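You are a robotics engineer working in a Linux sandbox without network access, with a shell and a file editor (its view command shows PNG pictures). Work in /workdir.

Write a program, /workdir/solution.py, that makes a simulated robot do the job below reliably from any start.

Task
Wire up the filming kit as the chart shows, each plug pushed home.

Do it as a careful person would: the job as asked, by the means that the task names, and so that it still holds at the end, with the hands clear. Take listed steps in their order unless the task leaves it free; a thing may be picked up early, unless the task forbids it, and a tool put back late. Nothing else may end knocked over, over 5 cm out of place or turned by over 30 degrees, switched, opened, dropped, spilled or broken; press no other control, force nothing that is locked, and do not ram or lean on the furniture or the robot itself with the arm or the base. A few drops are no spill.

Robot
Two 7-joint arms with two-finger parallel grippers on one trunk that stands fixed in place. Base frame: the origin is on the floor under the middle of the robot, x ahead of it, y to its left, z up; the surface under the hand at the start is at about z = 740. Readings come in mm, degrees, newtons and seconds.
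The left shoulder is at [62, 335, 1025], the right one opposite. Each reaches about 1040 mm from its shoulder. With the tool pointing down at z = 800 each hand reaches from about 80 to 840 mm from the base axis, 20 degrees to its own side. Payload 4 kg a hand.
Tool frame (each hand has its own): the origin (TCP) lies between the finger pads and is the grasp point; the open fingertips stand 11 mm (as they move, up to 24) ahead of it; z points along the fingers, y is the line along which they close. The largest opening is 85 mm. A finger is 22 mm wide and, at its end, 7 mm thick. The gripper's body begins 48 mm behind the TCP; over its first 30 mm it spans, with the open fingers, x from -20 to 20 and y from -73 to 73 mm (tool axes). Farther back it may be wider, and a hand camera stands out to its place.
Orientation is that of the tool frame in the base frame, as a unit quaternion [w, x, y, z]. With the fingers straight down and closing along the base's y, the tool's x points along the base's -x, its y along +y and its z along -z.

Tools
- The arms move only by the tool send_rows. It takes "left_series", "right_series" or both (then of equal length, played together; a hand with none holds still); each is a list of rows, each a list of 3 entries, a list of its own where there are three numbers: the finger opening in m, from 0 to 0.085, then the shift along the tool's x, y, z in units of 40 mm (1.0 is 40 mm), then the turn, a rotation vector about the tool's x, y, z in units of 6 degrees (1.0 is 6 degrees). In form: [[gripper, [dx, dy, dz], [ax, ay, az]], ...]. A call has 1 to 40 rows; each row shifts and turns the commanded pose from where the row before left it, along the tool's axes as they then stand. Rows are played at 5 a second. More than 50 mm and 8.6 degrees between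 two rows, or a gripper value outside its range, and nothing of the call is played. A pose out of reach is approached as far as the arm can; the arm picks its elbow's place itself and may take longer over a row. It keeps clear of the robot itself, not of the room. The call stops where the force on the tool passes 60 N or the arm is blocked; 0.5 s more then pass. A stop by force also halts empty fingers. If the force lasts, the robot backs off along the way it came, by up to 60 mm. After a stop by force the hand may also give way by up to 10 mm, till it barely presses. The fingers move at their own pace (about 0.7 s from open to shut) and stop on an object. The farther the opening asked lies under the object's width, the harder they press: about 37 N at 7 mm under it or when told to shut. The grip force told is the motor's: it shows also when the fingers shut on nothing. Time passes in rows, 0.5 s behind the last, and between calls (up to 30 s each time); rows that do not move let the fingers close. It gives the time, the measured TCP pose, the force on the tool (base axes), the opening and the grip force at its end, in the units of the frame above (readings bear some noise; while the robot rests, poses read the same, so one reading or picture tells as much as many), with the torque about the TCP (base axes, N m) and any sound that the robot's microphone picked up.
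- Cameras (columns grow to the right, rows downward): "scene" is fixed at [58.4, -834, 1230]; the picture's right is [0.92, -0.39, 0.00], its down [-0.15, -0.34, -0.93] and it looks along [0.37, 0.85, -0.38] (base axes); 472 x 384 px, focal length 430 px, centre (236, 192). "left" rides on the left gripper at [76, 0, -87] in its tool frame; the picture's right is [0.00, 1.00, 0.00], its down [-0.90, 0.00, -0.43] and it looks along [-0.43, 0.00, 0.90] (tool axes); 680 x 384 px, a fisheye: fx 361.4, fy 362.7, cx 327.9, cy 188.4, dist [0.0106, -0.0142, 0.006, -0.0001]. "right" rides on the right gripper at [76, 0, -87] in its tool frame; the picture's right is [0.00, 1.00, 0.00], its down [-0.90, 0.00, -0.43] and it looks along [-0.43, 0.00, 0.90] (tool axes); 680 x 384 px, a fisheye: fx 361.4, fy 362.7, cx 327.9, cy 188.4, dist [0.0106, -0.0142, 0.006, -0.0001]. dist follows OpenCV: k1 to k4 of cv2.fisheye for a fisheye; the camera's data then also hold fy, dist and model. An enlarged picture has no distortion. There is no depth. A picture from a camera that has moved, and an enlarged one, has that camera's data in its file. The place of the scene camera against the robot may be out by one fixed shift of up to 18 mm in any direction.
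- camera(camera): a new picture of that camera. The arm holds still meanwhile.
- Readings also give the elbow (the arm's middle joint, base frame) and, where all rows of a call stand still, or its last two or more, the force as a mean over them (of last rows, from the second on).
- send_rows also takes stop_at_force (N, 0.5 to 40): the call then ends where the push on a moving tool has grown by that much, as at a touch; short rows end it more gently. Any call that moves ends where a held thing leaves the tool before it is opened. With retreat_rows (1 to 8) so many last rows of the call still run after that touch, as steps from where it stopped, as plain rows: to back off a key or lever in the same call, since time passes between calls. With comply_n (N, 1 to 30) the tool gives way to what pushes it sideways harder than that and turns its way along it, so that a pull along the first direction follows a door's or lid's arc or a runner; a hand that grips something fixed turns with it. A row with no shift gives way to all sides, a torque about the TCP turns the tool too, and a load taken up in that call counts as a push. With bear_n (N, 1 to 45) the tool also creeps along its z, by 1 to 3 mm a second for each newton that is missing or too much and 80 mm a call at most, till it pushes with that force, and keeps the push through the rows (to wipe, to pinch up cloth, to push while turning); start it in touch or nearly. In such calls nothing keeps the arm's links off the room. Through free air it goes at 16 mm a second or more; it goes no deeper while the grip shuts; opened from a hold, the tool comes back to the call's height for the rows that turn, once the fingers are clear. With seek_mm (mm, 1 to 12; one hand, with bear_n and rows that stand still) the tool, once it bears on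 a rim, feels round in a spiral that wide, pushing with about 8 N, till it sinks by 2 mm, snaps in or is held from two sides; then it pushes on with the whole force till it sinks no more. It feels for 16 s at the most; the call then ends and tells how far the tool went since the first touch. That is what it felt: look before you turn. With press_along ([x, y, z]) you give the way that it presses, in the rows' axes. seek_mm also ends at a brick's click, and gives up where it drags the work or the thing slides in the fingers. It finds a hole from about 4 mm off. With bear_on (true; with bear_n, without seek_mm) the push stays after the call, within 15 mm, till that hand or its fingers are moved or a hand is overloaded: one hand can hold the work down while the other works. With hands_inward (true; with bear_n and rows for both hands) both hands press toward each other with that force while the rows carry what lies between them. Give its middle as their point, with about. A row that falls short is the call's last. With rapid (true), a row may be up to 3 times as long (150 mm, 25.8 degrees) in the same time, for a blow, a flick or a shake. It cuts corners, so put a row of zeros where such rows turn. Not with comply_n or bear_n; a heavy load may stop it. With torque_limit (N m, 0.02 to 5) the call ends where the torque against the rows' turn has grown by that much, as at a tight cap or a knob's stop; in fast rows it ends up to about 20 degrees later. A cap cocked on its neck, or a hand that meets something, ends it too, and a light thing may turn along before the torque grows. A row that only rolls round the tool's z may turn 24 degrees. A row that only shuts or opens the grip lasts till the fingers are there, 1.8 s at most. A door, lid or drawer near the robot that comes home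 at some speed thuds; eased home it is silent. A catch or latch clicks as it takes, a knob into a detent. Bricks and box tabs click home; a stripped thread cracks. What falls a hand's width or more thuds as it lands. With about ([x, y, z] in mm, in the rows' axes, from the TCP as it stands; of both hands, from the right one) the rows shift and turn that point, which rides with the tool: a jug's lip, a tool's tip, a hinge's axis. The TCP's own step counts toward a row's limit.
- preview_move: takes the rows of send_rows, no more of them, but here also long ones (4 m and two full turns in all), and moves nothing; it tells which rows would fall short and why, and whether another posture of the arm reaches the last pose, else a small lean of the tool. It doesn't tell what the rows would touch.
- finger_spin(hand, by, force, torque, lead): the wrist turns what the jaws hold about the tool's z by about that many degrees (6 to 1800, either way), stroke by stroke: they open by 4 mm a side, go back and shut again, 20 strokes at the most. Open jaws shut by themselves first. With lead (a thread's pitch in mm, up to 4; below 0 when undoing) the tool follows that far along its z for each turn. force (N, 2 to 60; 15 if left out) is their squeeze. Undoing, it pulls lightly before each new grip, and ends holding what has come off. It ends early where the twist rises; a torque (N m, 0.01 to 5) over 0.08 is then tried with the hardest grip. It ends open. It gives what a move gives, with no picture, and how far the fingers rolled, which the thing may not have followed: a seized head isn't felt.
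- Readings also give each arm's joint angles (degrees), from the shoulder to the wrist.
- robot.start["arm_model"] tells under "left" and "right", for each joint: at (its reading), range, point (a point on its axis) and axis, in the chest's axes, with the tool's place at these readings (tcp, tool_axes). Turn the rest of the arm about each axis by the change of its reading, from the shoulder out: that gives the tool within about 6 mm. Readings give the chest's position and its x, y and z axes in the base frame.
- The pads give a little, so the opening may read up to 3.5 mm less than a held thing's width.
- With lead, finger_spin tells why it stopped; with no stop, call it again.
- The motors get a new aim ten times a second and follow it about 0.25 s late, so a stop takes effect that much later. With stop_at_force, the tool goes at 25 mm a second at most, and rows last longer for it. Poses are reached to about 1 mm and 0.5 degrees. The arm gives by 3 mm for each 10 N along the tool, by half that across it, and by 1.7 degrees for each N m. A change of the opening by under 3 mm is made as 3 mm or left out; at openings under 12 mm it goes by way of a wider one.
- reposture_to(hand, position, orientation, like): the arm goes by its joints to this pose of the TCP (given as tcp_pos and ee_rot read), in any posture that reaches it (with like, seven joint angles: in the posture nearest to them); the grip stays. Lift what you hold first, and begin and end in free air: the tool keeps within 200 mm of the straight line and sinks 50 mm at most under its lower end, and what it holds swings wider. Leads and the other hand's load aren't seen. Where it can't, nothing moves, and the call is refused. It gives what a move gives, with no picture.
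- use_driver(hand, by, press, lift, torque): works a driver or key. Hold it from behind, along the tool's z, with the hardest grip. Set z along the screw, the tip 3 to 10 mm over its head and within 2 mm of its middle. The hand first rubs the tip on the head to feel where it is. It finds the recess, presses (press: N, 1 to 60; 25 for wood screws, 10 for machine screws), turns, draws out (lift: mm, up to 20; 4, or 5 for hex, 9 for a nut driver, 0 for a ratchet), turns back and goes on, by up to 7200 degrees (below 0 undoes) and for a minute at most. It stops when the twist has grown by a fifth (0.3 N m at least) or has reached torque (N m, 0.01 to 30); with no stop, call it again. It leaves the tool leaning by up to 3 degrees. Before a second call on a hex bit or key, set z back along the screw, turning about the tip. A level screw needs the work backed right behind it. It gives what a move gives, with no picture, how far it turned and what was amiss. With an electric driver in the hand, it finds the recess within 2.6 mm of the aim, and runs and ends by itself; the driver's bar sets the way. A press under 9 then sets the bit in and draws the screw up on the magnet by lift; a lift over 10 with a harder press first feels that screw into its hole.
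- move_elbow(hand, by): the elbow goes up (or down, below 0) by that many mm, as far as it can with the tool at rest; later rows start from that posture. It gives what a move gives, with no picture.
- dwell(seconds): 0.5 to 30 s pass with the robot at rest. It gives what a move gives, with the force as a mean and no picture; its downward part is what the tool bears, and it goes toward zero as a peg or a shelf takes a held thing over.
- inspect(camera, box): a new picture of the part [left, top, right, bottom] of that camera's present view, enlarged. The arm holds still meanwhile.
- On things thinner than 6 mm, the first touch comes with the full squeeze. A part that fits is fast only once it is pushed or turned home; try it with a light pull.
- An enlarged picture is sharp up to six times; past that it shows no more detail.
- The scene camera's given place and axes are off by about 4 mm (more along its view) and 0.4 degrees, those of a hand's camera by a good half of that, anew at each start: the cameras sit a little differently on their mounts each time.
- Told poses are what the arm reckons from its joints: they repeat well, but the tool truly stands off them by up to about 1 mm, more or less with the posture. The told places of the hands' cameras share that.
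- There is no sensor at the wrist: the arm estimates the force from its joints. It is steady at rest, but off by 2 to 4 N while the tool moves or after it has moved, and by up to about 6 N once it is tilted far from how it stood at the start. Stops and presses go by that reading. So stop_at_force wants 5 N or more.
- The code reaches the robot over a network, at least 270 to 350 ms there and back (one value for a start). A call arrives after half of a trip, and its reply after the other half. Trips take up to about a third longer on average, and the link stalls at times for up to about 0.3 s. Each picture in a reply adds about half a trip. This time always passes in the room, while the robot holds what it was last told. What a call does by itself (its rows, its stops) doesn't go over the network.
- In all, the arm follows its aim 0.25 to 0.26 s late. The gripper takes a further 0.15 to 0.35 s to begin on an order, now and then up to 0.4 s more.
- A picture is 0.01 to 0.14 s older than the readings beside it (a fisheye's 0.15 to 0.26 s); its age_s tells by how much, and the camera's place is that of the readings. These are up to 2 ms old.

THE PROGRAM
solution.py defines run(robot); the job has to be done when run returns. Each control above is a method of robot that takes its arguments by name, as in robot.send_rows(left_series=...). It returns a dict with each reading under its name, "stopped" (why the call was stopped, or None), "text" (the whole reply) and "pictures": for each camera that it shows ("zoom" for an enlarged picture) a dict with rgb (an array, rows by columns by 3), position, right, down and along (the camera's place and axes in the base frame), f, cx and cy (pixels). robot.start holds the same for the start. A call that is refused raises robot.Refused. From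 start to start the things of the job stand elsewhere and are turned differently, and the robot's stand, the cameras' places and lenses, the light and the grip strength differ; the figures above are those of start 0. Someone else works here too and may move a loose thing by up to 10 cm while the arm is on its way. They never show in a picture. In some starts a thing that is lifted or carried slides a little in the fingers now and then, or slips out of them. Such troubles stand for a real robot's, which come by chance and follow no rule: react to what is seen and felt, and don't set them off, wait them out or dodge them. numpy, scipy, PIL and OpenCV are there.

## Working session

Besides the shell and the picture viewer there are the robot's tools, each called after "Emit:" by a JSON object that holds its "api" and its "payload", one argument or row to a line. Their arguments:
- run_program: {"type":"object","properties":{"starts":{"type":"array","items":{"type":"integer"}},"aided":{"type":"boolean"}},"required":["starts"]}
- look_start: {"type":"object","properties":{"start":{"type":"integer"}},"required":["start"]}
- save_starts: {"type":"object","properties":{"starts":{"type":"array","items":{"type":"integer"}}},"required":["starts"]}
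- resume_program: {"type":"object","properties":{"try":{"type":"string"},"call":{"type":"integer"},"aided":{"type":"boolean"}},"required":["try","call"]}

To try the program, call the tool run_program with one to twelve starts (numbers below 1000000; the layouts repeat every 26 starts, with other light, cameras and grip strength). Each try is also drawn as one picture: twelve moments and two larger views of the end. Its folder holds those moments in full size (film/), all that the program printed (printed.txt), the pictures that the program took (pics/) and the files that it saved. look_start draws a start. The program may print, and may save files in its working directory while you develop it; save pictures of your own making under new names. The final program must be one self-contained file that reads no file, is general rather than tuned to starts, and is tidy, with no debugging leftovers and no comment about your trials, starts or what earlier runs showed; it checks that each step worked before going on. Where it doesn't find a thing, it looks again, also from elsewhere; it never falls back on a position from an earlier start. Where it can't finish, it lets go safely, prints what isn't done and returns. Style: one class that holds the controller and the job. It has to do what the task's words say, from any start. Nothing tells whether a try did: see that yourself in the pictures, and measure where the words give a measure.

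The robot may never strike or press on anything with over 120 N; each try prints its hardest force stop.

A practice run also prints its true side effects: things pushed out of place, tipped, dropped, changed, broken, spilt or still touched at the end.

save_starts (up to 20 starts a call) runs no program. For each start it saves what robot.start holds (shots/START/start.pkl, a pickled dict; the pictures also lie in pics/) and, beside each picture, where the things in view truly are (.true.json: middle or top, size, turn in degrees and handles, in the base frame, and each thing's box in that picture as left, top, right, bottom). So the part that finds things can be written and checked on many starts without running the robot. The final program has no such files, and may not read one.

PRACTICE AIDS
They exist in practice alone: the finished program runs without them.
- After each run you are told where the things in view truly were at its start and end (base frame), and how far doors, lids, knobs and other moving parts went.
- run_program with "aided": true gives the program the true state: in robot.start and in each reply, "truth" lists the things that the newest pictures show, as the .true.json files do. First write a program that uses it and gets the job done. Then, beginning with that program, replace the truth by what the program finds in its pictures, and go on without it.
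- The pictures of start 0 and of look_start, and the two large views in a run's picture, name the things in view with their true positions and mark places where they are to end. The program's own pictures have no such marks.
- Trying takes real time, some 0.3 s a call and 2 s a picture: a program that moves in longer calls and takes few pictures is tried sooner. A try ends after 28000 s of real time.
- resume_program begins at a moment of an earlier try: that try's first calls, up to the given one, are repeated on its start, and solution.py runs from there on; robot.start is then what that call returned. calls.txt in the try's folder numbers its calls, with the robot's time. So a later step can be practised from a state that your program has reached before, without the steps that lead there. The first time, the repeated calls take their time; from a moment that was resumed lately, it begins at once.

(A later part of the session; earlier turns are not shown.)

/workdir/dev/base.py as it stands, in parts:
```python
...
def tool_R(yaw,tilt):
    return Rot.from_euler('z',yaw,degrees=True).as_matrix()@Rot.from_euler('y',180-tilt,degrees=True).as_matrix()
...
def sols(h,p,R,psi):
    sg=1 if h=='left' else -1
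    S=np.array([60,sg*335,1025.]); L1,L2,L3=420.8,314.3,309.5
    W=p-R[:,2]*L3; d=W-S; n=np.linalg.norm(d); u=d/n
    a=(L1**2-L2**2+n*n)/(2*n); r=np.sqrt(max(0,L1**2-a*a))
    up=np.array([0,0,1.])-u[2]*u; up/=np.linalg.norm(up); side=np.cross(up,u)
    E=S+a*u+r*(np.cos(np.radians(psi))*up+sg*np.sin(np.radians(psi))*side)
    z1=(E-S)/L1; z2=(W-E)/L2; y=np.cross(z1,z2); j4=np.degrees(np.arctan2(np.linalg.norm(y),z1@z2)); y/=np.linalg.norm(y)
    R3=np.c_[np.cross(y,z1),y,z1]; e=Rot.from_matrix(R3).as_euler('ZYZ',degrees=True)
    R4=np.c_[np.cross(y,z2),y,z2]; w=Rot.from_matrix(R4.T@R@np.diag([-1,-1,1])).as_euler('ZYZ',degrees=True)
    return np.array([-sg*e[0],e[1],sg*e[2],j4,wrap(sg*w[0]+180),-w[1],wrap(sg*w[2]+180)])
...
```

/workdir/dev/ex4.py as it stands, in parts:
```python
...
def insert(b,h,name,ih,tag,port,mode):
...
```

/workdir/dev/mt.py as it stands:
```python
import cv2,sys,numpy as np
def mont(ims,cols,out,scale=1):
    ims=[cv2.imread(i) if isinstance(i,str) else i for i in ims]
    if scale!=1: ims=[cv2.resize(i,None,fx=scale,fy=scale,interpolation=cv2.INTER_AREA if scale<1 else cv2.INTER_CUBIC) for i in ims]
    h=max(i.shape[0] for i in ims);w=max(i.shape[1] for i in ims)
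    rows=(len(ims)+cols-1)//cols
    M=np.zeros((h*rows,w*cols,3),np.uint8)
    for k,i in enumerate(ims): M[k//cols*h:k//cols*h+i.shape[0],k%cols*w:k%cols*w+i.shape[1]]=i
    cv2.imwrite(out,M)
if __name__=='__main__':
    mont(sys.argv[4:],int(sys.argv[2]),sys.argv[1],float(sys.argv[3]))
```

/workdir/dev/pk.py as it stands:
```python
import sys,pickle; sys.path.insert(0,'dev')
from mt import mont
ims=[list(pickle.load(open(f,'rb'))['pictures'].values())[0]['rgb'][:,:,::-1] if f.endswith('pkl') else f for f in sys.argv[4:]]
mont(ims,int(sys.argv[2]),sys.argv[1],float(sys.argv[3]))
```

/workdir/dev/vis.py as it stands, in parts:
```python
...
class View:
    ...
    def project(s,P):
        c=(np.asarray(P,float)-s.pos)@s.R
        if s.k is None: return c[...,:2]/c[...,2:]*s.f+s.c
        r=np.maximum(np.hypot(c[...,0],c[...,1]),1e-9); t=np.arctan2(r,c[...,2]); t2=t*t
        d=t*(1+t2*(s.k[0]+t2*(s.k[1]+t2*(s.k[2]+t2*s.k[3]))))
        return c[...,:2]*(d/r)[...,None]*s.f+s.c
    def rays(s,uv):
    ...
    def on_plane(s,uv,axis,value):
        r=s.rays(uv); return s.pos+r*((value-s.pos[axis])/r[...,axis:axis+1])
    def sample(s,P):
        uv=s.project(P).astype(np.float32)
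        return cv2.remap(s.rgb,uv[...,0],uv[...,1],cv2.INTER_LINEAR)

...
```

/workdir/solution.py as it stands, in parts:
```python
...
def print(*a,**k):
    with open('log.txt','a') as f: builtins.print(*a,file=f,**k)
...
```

View /workdir/v/b.png

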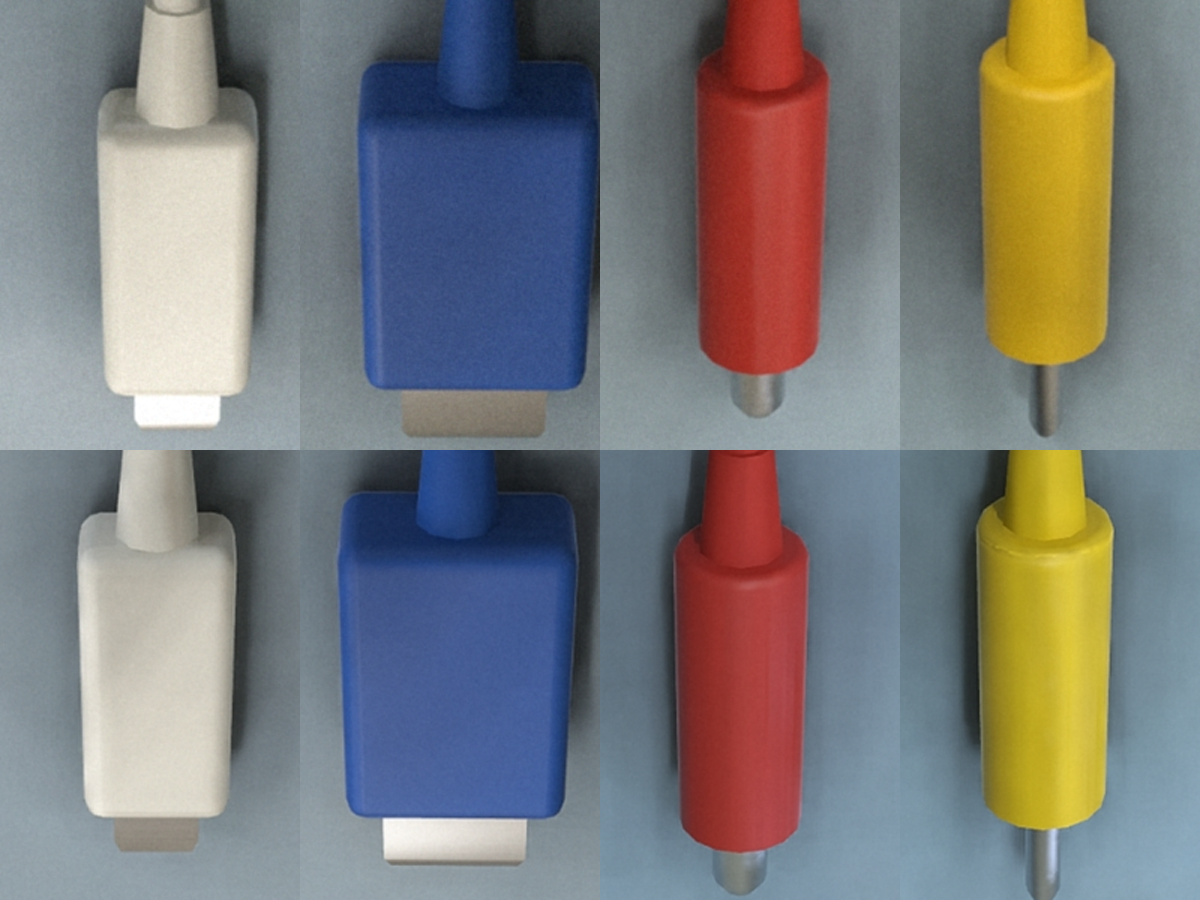

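```bash
cd /workdir; python3 - <<'E'
import pickle,sys,glob,json,numpy as np,cv2,re
sys.path.insert(0,'dev')
from vis import *
from mt import mont
np.set_printoptions(precision=2,suppress=True,linewidth=200)
ims=[]
for d in sorted(glob.glob('runs/008_start*'))+sorted(glob.glob('runs/007*')):
    face,y0=[float(a) for a in re.search(r'FACE (\S+) (\S+)',open(d+'/log.txt').read() if glob.glob(d+'/log.txt') else open(d+'/printed.txt').read()).groups()]
    row=[]
    for h in('left','right'):
        r=pickle.load(open(f'{d}/overw_{h}.pkl','rb')); v=View(r['pictures']['zoom'])
        sg=1 if h=='left' else -1
        X,Y=np.meshgrid(face-np.arange(40,280,4.),y0+sg*np.arange(0,450,4.)); tab=np.median(v.sample(np.stack([X,Y,X*0+740],-1)).reshape(-1,3),0)
        cols={}
        for t in r['truth']:
            if 'plug' in t['name']:
                uv=v.project(t['centre'])
                if uv.min()>5 and uv.max()<675: cols[t['name'][:1]]=(v.sample(np.array(t['centre'],float)[None,None])[0,0]/tab)
        print(d[5:],h[0],round(face),round(y0),tab,*[f'{k}{c}' for k,c in cols.items()])
        X,Y=np.meshgrid(face+np.arange(60,-420,-4.),y0+sg*np.arange(0,900,4.)[::-sg],indexing='ij')
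        v=View(pickle.load(open(f'{d}/over_{h}.pkl','rb'))['pictures'][h])
        row.append(v.sample(np.stack([X,Y,X*0+740],-1))[:,:,::-1])
    ims.append(np.hstack(row))
mont(ims,3,'v/a.png')
E
```

```text
008_start0 l 498 -96 [145. 147. 142.] r[1.3  0.44 0.37] w[1.58 1.42 1.26] b[0.35 0.54 0.89] y[1.59 1.2  0.41]
008_start0 r 498 -96 [153. 155. 139.] r[1.27 0.46 0.4 ] w[1.45 1.32 1.2 ] b[0.33 0.52 0.92] y[1.45 1.1  0.29]
008_start11 l 595 7 [133. 142. 139.] r[1.8  0.92 0.83] w[1.71 1.56 1.43] b[0.48 0.66 1.09] y[1.74 1.4  0.5 ]
008_start11 r 595 7 [176. 177. 171.] r[0.94 0.33 0.3 ] w[1.32 1.22 1.13] b[0.31 0.5  0.85] y[1.27 1.   0.3 ]
008_start12 l 502 103 [108. 127. 134.] r[1.51 0.56 0.49] w[1.77 1.54 1.38] b[0.4  0.57 0.99] y[1.63 1.19 0.32]
008_start12 r 502 103 [135. 153. 162.] r[1.04 0.3  0.26] w[1.53 1.36 1.22] b[0.33 0.52 0.92] y[1.21 0.93 0.33]
008_start15 l 550 102 [136. 164. 181.] r[1.46 0.56 0.49] w[1.63 1.45 1.31] b[0.4  0.59 0.97] y[1.54 1.16 0.35]
008_start15 r 550 102 [161. 185. 197.] r[1.27 0.42 0.36] w[1.47 1.31 1.19] b[0.34 0.54 0.92] y[1.43 1.1  0.34]
008_start17 l 546 101 [147. 169. 171.] r[1.14 0.37 0.31] w[1.71 1.5  1.37] b[0.4  0.63 1.08] y[1.43 1.07 0.3 ]
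008_start17 r 546 101 [157. 168. 161.] r[1.07 0.34 0.29] w[1.5  1.33 1.2 ] b[0.25 0.48 0.89] y[1.38 1.03 0.29]
008_start19 l 600 3 [148. 159. 159.] r[1.58 0.66 0.59] w[1.72 1.52 1.38] b[0.41 0.59 1.03] y[1.72 1.38 0.45]
008_start19 r 600 3 [158. 165. 166.] r[1.26 0.39 0.33] w[1.41 1.27 1.16] b[0.28 0.45 0.81] y[1.39 1.06 0.23]
008_start2 l 601 10 [166. 177. 177.] r[1.18 0.38 0.32] w[1.45 1.3  1.17] b[0.49 0.64 1.01] y[1.46 1.11 0.28]
008_start2 r 601 10 [156. 160. 159.] r[1.3  0.47 0.41] w[1.46 1.33 1.21] b[0.41 0.57 0.94] y[1.46 1.15 0.34]
008_start25 l 648 -94 [175. 199. 205.] r[1.19 0.37 0.31] w[1.46 1.28 1.24] b[0.46 0.66 1.08] y[1.38 1.03 0.4 ]
008_start25 r 648 -94 [162. 179. 183.] r[1.27 0.42 0.36] w[1.49 1.34 1.22] b[0.33 0.54 0.95] y[1.06 0.43 0.13]
008_start3 l 500 -94 [136. 149. 152.] r[1.23 0.36 0.31] w[1.54 1.36 1.24] b[0.4  0.56 0.94] y[1.49 1.12 0.34]
008_start3 r 500 -94 [157. 170. 174.] r[1.34 0.52 0.45] w[1.45 1.31 1.18] b[0.3  0.51 0.93] y[1.47 1.13 0.31]
008_start6 l 497 5 [122. 132. 136.] r[0.96 0.48 0.46] w[1.54 1.37 1.22] b[0.58 0.71 1.08] y[1.46 1.1  0.35]
008_start6 r 497 5 [147. 162. 168.] r[1.02 0.29 0.24] w[1.46 1.33 1.21] b[0.37 0.59 1.02] y[1.18 0.93 0.32]
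008_start7 l 499 6 [131. 145. 151.] r[1.23 0.36 0.29] w[1.76 1.56 1.42] b[0.43 0.58 0.96] y[1.53 1.14 0.28]
008_start7 r 499 6 [144. 171. 188.] r[1.33 0.51 0.45] w[1.53 1.38 1.25] b[0.31 0.52 0.92] y[1.57 1.22 0.37]
008_start9 l 598 52 [197. 209. 206.] r[1.25 0.44 0.37] w[1.29 1.22 1.24] b[0.55 0.69 1.04] y[1.18 0.92 0.24]
008_start9 r 598 52 [183. 196. 199.] r[1.08 0.36 0.31] w[1.37 1.28 1.21] b[0.37 0.56 0.94] y[1.38 1.17 0.51]
007_start1 l 647 53 [145. 160. 163.] r[1.31 0.46 0.39] w[1.59 1.43 1.29] b[0.61 0.72 1.06] y[1.69 1.31 0.4 ]
007_start1 r 647 53 [158. 167. 173.] r[1.06 0.31 0.25] w[1.42 1.28 1.14] b[0.46 0.63 1.  ] y[1.39 1.07 0.27]
007_start4 l 496 -46 [168. 178. 184.] r[1.38 0.5  0.43] w[1.47 1.31 1.18] b[0.36 0.53 0.92] y[1.52 1.23 0.4 ]
007_start4 r 496 -46 [162. 176. 181.] r[0.78 0.3  0.27] w[1.35 1.25 1.14] b[0.31 0.52 0.93] y[0.99 0.83 0.44]
```

View /workdir/v/a.png

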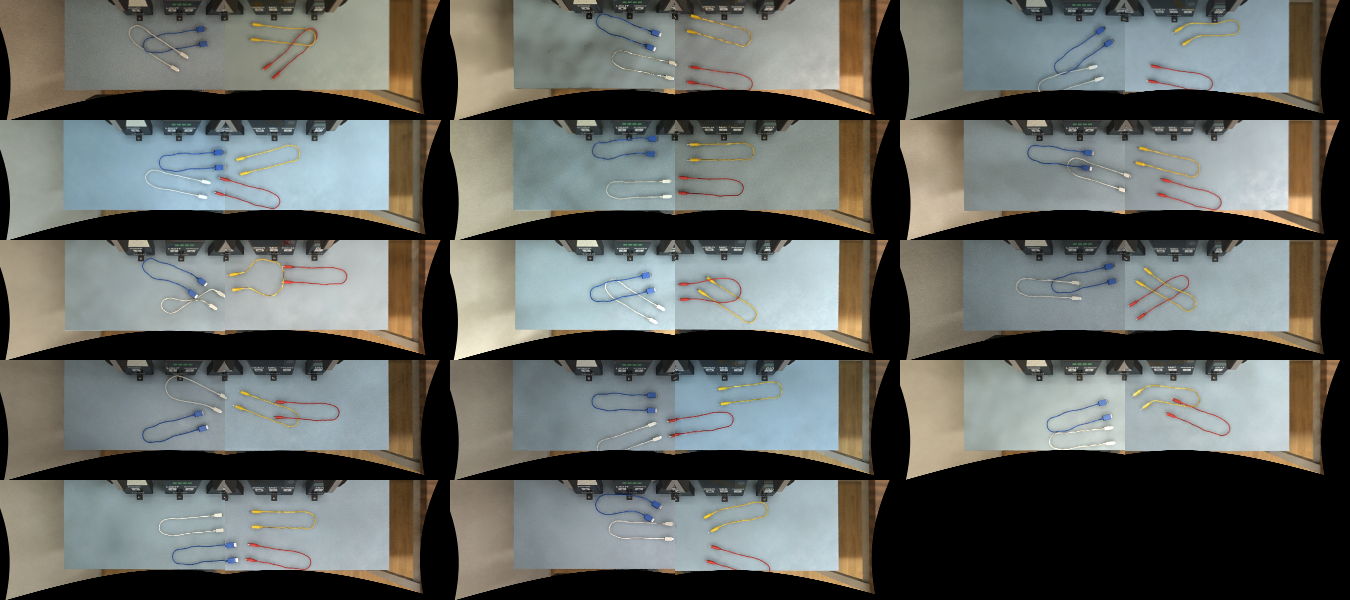

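```bash
cd /workdir; python3 dev/pk.py v/a.png 2 0.8 runs/008_start3/surveyz_left.pkl runs/008_start3/overw_left.pkl runs/008_start3/survey_left.pkl shots/3/pics/000_scene.png; python3 - <<'E'
import pickle
r=pickle.load(open('/workdir/shots/3/start.pkl','rb'))
for h in('left','right'):
    m=r['arm_model'][h]; print({k:(v if k!='joints' else [(j['at'],j['range']) for j in v]) for k,v in m.items()})
E
```

```text
{'at': [32.28, 24.84, -4.4, 53.08, 1.81, 102.11, 144.01], 'range': [[-175.0, 175.0], [-126.0, 126.0], [-175.0, 175.0], [2.0, 145.0], [-175.0, 175.0], [-117.0, 117.0], [-175.0, 175.0]], 'point': [[60.0, 330.0, -128.4], [62.9, 334.5, 0.0], [141.0, 292.7, 190.9], [211.9, 240.4, 382.0], [373.3, 115.9, 426.1], [457.1, 55.0, 448.4], [456.9, 54.7, 280.9]], 'axis': [[0.0, 0.0, -1.0], [0.5341, 0.8455, 0.0], [0.3551, -0.2243, 0.9075], [0.5913, 0.8058, -0.0322], [0.7922, -0.5729, 0.2103], [0.5862, 0.8101, -0.0013], [-0.0004, -0.0013, -1.0]], 'slides': [False, False, False, False, False, False, False], 'tcp': [456.9, 54.5, 138.9], 'tool_axes': [[-1.0, -0.0017, 0.0004], [-0.0017, 1.0, -0.0013], [-0.0004, -0.0013, -1.0]]}
{'at': [-4.48, 0.57, 7.77, 85.75, -0.01, 93.6, -167.99], 'range': [[-175.0, 175.0], [-126.0, 126.0], [-175.0, 175.0], [2.0, 145.0], [-175.0, 175.0], [-117.0, 117.0], [-175.0, 175.0]], 'point': [[60.0, -330.0, -128.4], [59.6, -335.4, 0.0], [61.2, -341.9, 210.4], [64.6, -335.8, 420.7], [269.2, -373.7, 434.1], [372.6, -396.0, 440.9], [372.8, -396.0, 273.4]], 'axis': [[0.0, 0.0, 1.0], [0.0781, 0.9969, 0.0], [-0.01, 0.0008, -1.0], [0.2122, 0.9772, -0.0013], [-0.9752, 0.2117, -0.0642], [0.2122, 0.9772, -0.0011], [-0.0011, 0.0013, 1.0]], 'slides': [False, False, False, False, False, False, False], 'tcp': [373.0, -396.2, 131.4], 'tool_axes': [[-1.0, 0.0042, -0.0011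], [0.0042, 1.0, -0.0013], [0.0011, -0.0013, -1.0]]}
```

View /workdir/v/a.png

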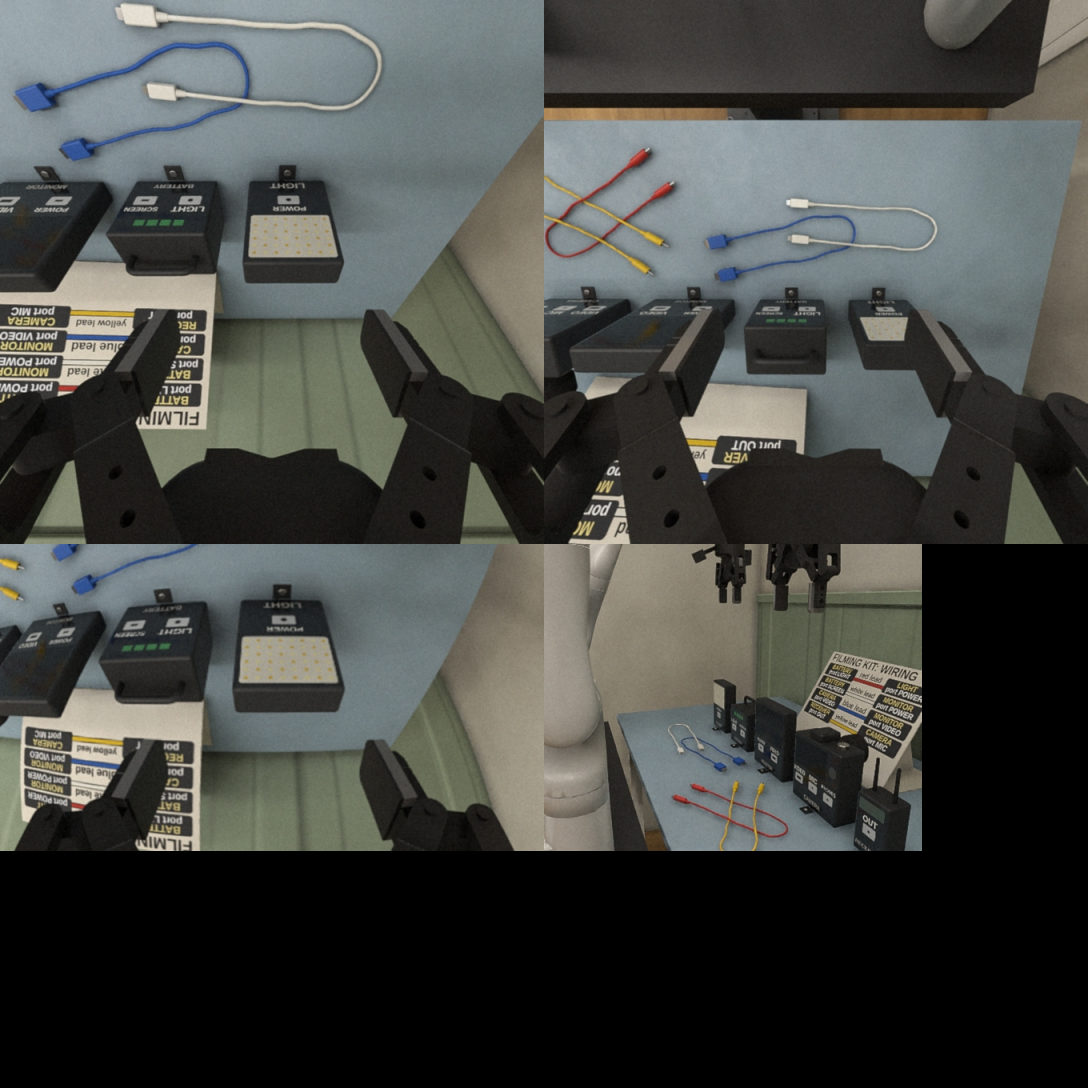

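```bash
cd /workdir; cat dev/kin.py; python3 - <<'E'
import pickle,sys,numpy as np
sys.path.insert(0,'dev')
from vis import *
a=View(pickle.load(open('shots/3/start.pkl','rb'))['pictures']['scene']); b=View(pickle.load(open('runs/008_start3/surveyz_left.pkl','rb'))['pictures']['zoom'])
ra=a.rays([266,70]); rb=b.rays([500/.8,320/.8])
t=np.linalg.solve(np.c_[ra[:2],-rb[:2]],(b.pos-a.pos)[:2]); print(a.pos+t[0]*ra,b.pos+t[1]*rb)
c=View(pickle.load(open('runs/008_start3/overw_left.pkl','rb'))['pictures']['zoom'])
print(c.on_plane([[(1050-544)/.8,50/.8]],2,0), c.on_plane([[(800-544)/.8,94/.8]],2,740))
E
grep -h "go\|home" runs/008_start25/log.txt | cut -c1-220 | head -50
```

```text
import numpy as np, pickle
from scipy.spatial.transform import Rotation as Rot
def tool_R(yaw,tilt,roll=0):
    return Rot.from_euler('ZXY',[yaw,roll,180-tilt],degrees=True).as_matrix()
def rod(a,t):
    K=np.array([[0,-a[2],a[1]],[a[2],0,-a[0]],[-a[1],a[0],0]])
    return np.eye(3)+np.sin(t)*K+(1-np.cos(t))*K@K
class Arm:
    def __init__(s,start,h):
        m=start['arm_model'][h]; c=np.array(start['chest position']); A=np.array(start['chest axes']).T
        s.at=np.array(m['at']); s.lim=np.array(m['range'])
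        s.pt=np.array(m['point'])@A.T+c; s.ax=np.array(m['axis'])@A.T; s.ax/=np.linalg.norm(s.ax,axis=1)[:,None]
        s.tcp=A@np.array(m['tcp'])+c; s.R=Rot.from_matrix(A@np.array(m['tool_axes']).T).as_matrix()
    def fk(s,q):
        R=np.eye(3);t=np.zeros(3);P=[];X=[]
        for i in range(7):
            P.append(R@s.pt[i]+t);X.append(R@s.ax[i])
            r=rod(s.ax[i],np.radians(q[i]-s.at[i])); t=R@(s.pt[i]-r@s.pt[i])+t; R=R@r
        return R@s.tcp+t,R@s.R,np.array(P),np.array(X)
    def ik(s,p,R,q,n=60):
        q=np.array(q,float)
        for _ in range(n):
            p0,R0,P,X=s.fk(q)
            e=np.r_[(p-p0)/300,Rot.from_matrix(R@R0.T).as_rotvec()]
            if np.linalg.norm(e)<1e-4: return q,True
            J=np.vstack([np.cross(X,p0-P).T/300,X.T])
            d=J.T@np.linalg.solve(J@J.T+1e-3*np.eye(6),e)
            d*=min(1,0.4/np.abs(d).max())
            q=np.clip(q+np.degrees(d),s.lim[:,0],s.lim[:,1])
        return q,False
[ 976.57116863  904.2406751  1155.82732516] [976.57116863 904.2406751  714.39254688]
[[-275.32793007 1063.14361041    0.        ]] [[163.74915529 104.13165251 740.        ]]
14.3 right home [ 400. -300. 1130.] err [-0.5  0.6  0. ] [-0.1 -0.2  0.2] F [-1.3, 0.6, 0.1] w 85.1 0.1 [ -74.   22. -108.   94. -153.  -84.  -34.] []
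26.8 left home [ 400.  300. 1130.] err [ 0.5  0.  -0.4] [-0.1  0.1  0.1] F [-1.5, 0.1, 2.9] w 85.1 0.1 [ -73.   22. -107.   94. -153.  -85.  -34.] []
28.4 left go [ 400.  220. 1030.] err [-0.4 -0.3 -0.4] [ 0.2 -0.1  0. ] F [-0.9, 1.7, 3.1] w 85.1 0.1 [ -80.   13. -117.  120. -145.  -50.  -55.] []
31.0 right go [ 400. -220. 1030.] err [ 0.2 -0.5 -0.1] [-0.1  0.  -0.2] F [0.0, -0.7, -1.2] w 85.1 0.1 [ -79.   13. -116.  120. -145.  -50.  -55.] []
35.5 left go [ 537.9  125.9 1090. ] err [0.2 0.8 0.8] [ 0.2  0.1 -0.1] F [-1.4, -1.3, 1.9] w 85.1 0.0 [   4.   47.  -55.   41. -150. -113.  -40.] []
39.2 left go [507.9 125.9 950. ] err [-0.1  0.6  0.7] [ 0.1 -0.2 -0.2] F [-2.7, -2.0, 1.8] w 85.1 0.1 [  -0.   57.  -55.   56. -153. -103.  -43.] []
43.4 left go [ 400.  330. 1100.] err [ 0.7  0.3 -0.7] [-0.1 -0.2 -0.2] F [-0.6, 0.9, 2.6] w 85.1 0.1 [ -93.   12. -105.  100. -166.  -74.  -13.] []
45.7 right go [ 537.9 -314.1 1090. ] err [0.5 0.7 0.1] [ 0.3 -0.1  0.2] F [-1.2, 1.8, -1.1] w 85.1 0.1 [ -20.   42.  -56.   53. -151. -110.  -23.] []
48.6 right go [ 507.9 -314.1  950. ] err [-0.4  0.1  0.3] [ 0.1  0.1 -0. ] F [-0.1, 0.4, 0.7] w 85.1 0.7 [ -21.   52.  -52.   66. -152. -101.  -26.] []
53.2 right go [ 400. -330. 1100.] err [ 0.5  0.1 -0.2] [0.1 0.  0.2] F [-3.3, -0.5, -1.5] w 85.1 0.1 [-104.    6. -109.   99. -173.  -73.   -5.] []
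57.8 left go [390.  -4. 980.] err [0.8 1.  0.5] [ 0.1 -0.1  0. ] F [-2.5, -0.1, 1.6] w 40.0 0.1 [  -7.   52.  -87.   90. -137.  -75.   37.] []
60.1 left go [392.3   0.5 829. ] err [1.1 0.8 1.4] [ 0. -0.  0.] F [-1.5, -1.3, 1.9] w 40.0 0.1 [  -5.   62.  -74.  102. -124.  -58.   32.] []
62.9 left go [390.  -4. 980.] err [ 0.3  1.2 -0.6] [ 0.1 -0.1  0. ] F [-2.6, 0.1, 2.5] w 40.0 0.0 [  -7.   52.  -86.   90. -137.  -75.   37.] []
65.1 left go [508.   5. 980.] err [ 0.5  0.7 -0.3] [-0.3 -0.1 -0.2] F [-2.9, 0.2, 2.2] w 40.0 0.0 [  -6.   48.  -73.   82. -137.  -68.   10.] []
67.4 left go [506.7   9.8 831. ] err [0.3 0.5 0.5] [-0.3 -0.1 -0.2] F [-1.2, 0.8, 2.7] w 40.0 0.0 [  -4.   57.  -63.   94. -125.  -50.    2.] []
70.2 left go [508.   5. 980.] err [ 0.6  1.  -0.2] [-0.1  0.1 -0.1] F [-2.3, 1.0, 2.2] w 40.0 0.0 [  -6.   48.  -73.   81. -137.  -68.   10.] []
73.8 left go [ 400.  330. 1100.] err [1.4 0.6 0.6] [-0.1  0.  -0.2] F [-2.0, 1.3, 1.6] w 40.0 0.1 [ -83.   20. -105.   99. -157.  -77.  -25.] []
77.1 right go [ 471. -134.  980.] err [ 0.2  0.3 -0.2] [0.1 0.1 0. ] F [-1.9, 1.7, 0.1] w 39.7 0.1 [ -28.   47.  -83.   94. -142.  -70.   36.] []
79.5 right go [ 471.3 -139.   831. ] err [ 0.7  0.1 -0.3] [ 0.1  0.1 -0.1] F [-0.7, 1.9, -0.5] w 39.7 0.1 [ -25.   57.  -70.  106. -128.  -52.   30.] []
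81.5 right go [ 471. -134.  980.] err [0.8 0.  0.1] [0. 0. 0.] F [-2.1, 1.3, -1.3] w 39.7 0.1 [ -28.   47.  -83.   94. -142.  -70.   37.] []
84.1 right go [ 500. -202.  980.] err [ 0.2  0.1 -0.1] [ 0.1  0.2 -0.1] F [-0.7, 0.3, -0.7] w 39.7 0.1 [ -38.   37.  -76.   99. -146.  -59.   12.] []
86.5 right go [ 497.3 -206.2  831. ] err [0.7 0.2 0.4] [ 0.1  0.3 -0.2] F [-0.4, 0.3, -1.7] w 39.7 0.1 [ -29.   46.  -58.  112. -129.  -37.    1.] []
88.6 right go [ 500. -202.  980.] err [0.3 0.  0.3] [ 0.2 -0.1 -0.1] F [-1.8, 1.6, -0.1] w 39.7 0.0 [ -38.   37.  -76.  100. -146.  -59.   12.] []
91.2 right go [ 400. -330. 1100.] err [0.5 0.2 0.4] [ 0.1  0.  -0.1] F [-2.2, 0.0, -2.2] w 39.7 0.1 [ -85.   18. -104.   99. -159.  -76.  -22.] []
```

```bash
cd /workdir; python3 - <<'E'
import sys,numpy as np
sys.path.insert(0,'dev')
from base import *
for psi in(35,55):
  for p in[(250,330),(400,330),(560,330),(250,100),(400,100),(560,100),(250,-100),(400,-100),(560,-100),(300,-250),(450,-250)]:
    s=''
    for yaw in range(-240,181,15):
        P=np.array([*p,762.]);R=tool_R(yaw,20); j=sols('left',P,R,psi); n=np.linalg.norm(P-R[:,2]*309.5-[60,335,1025])
        s+='R' if n>725 else 'r' if j[3]>142 else '5' if abs(j[4])>170 else '6' if j[5]<-114 else 's' if j[5]>-12 else '7' if abs(j[6])>168 else '1' if max(abs(j[0]),abs(j[2]))>168 else ('|' if yaw%90==0 else '.')
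    print(psi,str(p).ljust(12),s,[sols('left',np.array([*p,762.]),tool_R(y,20),psi)[4:].round().tolist() for y in(-90,0,90)])
E
```

```text
/workdir/dev/base.py:17: RuntimeWarning: invalid value encountered in divide
  z1=(E-S)/L1; z2=(W-E)/L2; y=np.cross(z1,z2); j4=np.degrees(np.arctan2(np.linalg.norm(y),z1@z2)); y/=np.linalg.norm(y)
numpy/linalg/_linalg.py:2431: RuntimeWarning: invalid value encountered in det
  r = _umath_linalg.det(a, signature=signature)
Traceback (most recent call last):
  File "<stdin>", line 8, in <module>
  File "/workdir/dev/base.py", line 18, in sols
    R3=np.c_[np.cross(y,z1),y,z1]; e=Rot.from_matrix(R3).as_euler('ZYZ',degrees=True)
                                     ~~~~~~~~~~~~~~~^^^^
  File "scipy/spatial/transform/_rotation.pyx", line 1159, in scipy.spatial.transform._rotation.Rotation.from_matrix
numpy.linalg.LinAlgError: SVD did not converge
```

```bash
cd /workdir; sed -i 's/r=np.sqrt(max(0,L1\*\*2-a\*a))/r=np.sqrt(max(1,L1**2-a*a))/' dev/base.py; python3 - <<'E'
import sys,numpy as np
sys.path.insert(0,'dev')
from base import *
for psi in(20,40):
  for p in[(250,330),(400,330),(560,330),(250,100),(400,100),(560,100),(250,-100),(400,-100),(560,-100),(300,-250),(450,-250)]:
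    s=''
    for yaw in range(-240,181,15):
        P=np.array([*p,762.]);R=tool_R(yaw,20); j=sols('left',P,R,psi); n=np.linalg.norm(P-R[:,2]*309.5-[60,335,1025])
        s+='R' if n>725 else 'r' if j[3]>142 else '5' if abs(j[4])>170 else '6' if j[5]<-114 else 's' if j[5]>-12 else '7' if abs(j[6])>168 else '1' if max(abs(j[0]),abs(j[2]))>168 else ('|' if yaw%90==0 else '.')
    print(psi,str(p).ljust(12),s,[sols('left',np.array([*p,762.]),tool_R(y,20),psi)[4:].round().astype(int).tolist() for y in(-90,0,90)])
E
```

```text
20 (250, 330)   ....|...rrrrrrrrrrrrrrrr....| [[-152, -3, 86], [-21, -92, 177], [-102, -37, 156]]
20 (400, 330)   777.|...55555srrrrr...|7777.| [[-179, -22, 103], [-43, -30, -138], [-119, -45, -166]]
20 (560, 330)   ..77|..555555.s.|.....|...77| [[-180, -41, 99], [-94, -19, -81], [-130, -56, -140]]
20 (250, 100)   ....|5555rrrrrrrr777777.....| [[-14, -15, -111], [-82, -39, -169], [-142, -49, 172]]
20 (400, 100)   7...|555555ss...|.....|77...| [[-173, -11, 62], [-87, -34, -133], [-140, -58, -168]]
20 (560, 100)   .77.|5555555....|.....|..77.| [[-179, -34, 74], [-110, -31, -91], [-142, -71, -146]]
20 (250, -100)  ...555555ss.....|....777...55 [[-107, -10, -40], [-117, -46, -132], [-153, -70, -179]]
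20 (400, -100)  7..5555555|.....|.....|77..55 [[-164, -20, 32], [-118, -44, -110], [-150, -79, -163]]
20 (560, -100)  RRRRRR55555.....|.....RRRRRRR [[-175, -40, 54], [-129, -46, -82], [-146, -106, -135]]
20 (300, -250)  RR5555555.|.....|.....RRRR555 [[-155, -25, 7], [-131, -58, -107], [-154, -105, -162]]
20 (450, -250)  RRRRRR5555|.....|..RRRRRRRRRR [[-169, -39, 33], [-135, -59, -87], [-150, -109, -149]]
40 (250, 330)   ....|...rrrrrrrrrrrrrrrr....| [[-101, -21, 29], [-41, -92, 177], [-102, -56, 150]]
40 (400, 330)   7...|.....|...rrrrr..7777...| [[-137, -30, 61], [-62, -46, -118], [-109, -63, -175]]
40 (560, 330)   .77.|.....|.....|.....|..77.| [[-151, -46, 76], [-87, -38, -81], [-114, -70, -149]]
40 (250, 100)   ....|....rrrrrrrr7777.|.....| [[-60, -27, -66], [-86, -59, -166], [-126, -63, 156]]
40 (400, 100)   ....|.....|.....|....777....| [[-116, -24, 8], [-85, -53, -131], [-125, -71, 180]]
40 (560, 100)   77..|.....|.....|.....|.77..| [[-146, -39, 48], [-96, -49, -97], [-124, -80, -156]]
40 (250, -100)  ....|.....|.....|...777.....| [[-92, -29, -49], [-104, -63, -140], [-136, -79, 168]]
40 (400, -100)  ....|.....|.....|.....77....| [[-123, -30, -1], [-103, -59, -118], [-133, -86, -172]]
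40 (560, -100)  RRRRRR....|.....|.....RRRRRRR [[-146, -44, 35], [-109, -58, -90], [-126, -107, -135]]
40 (300, -250)  RR..|.....|.....|.....RRRR..| [[-122, -36, -16], [-113, -69, -115], [-135, -107, -164]]
40 (450, -250)  RRRRRR....|.....|..RRRRRRRRRR [[-140, -44, 16], [-115, -68, -94], [-130, -109, -149]]
```

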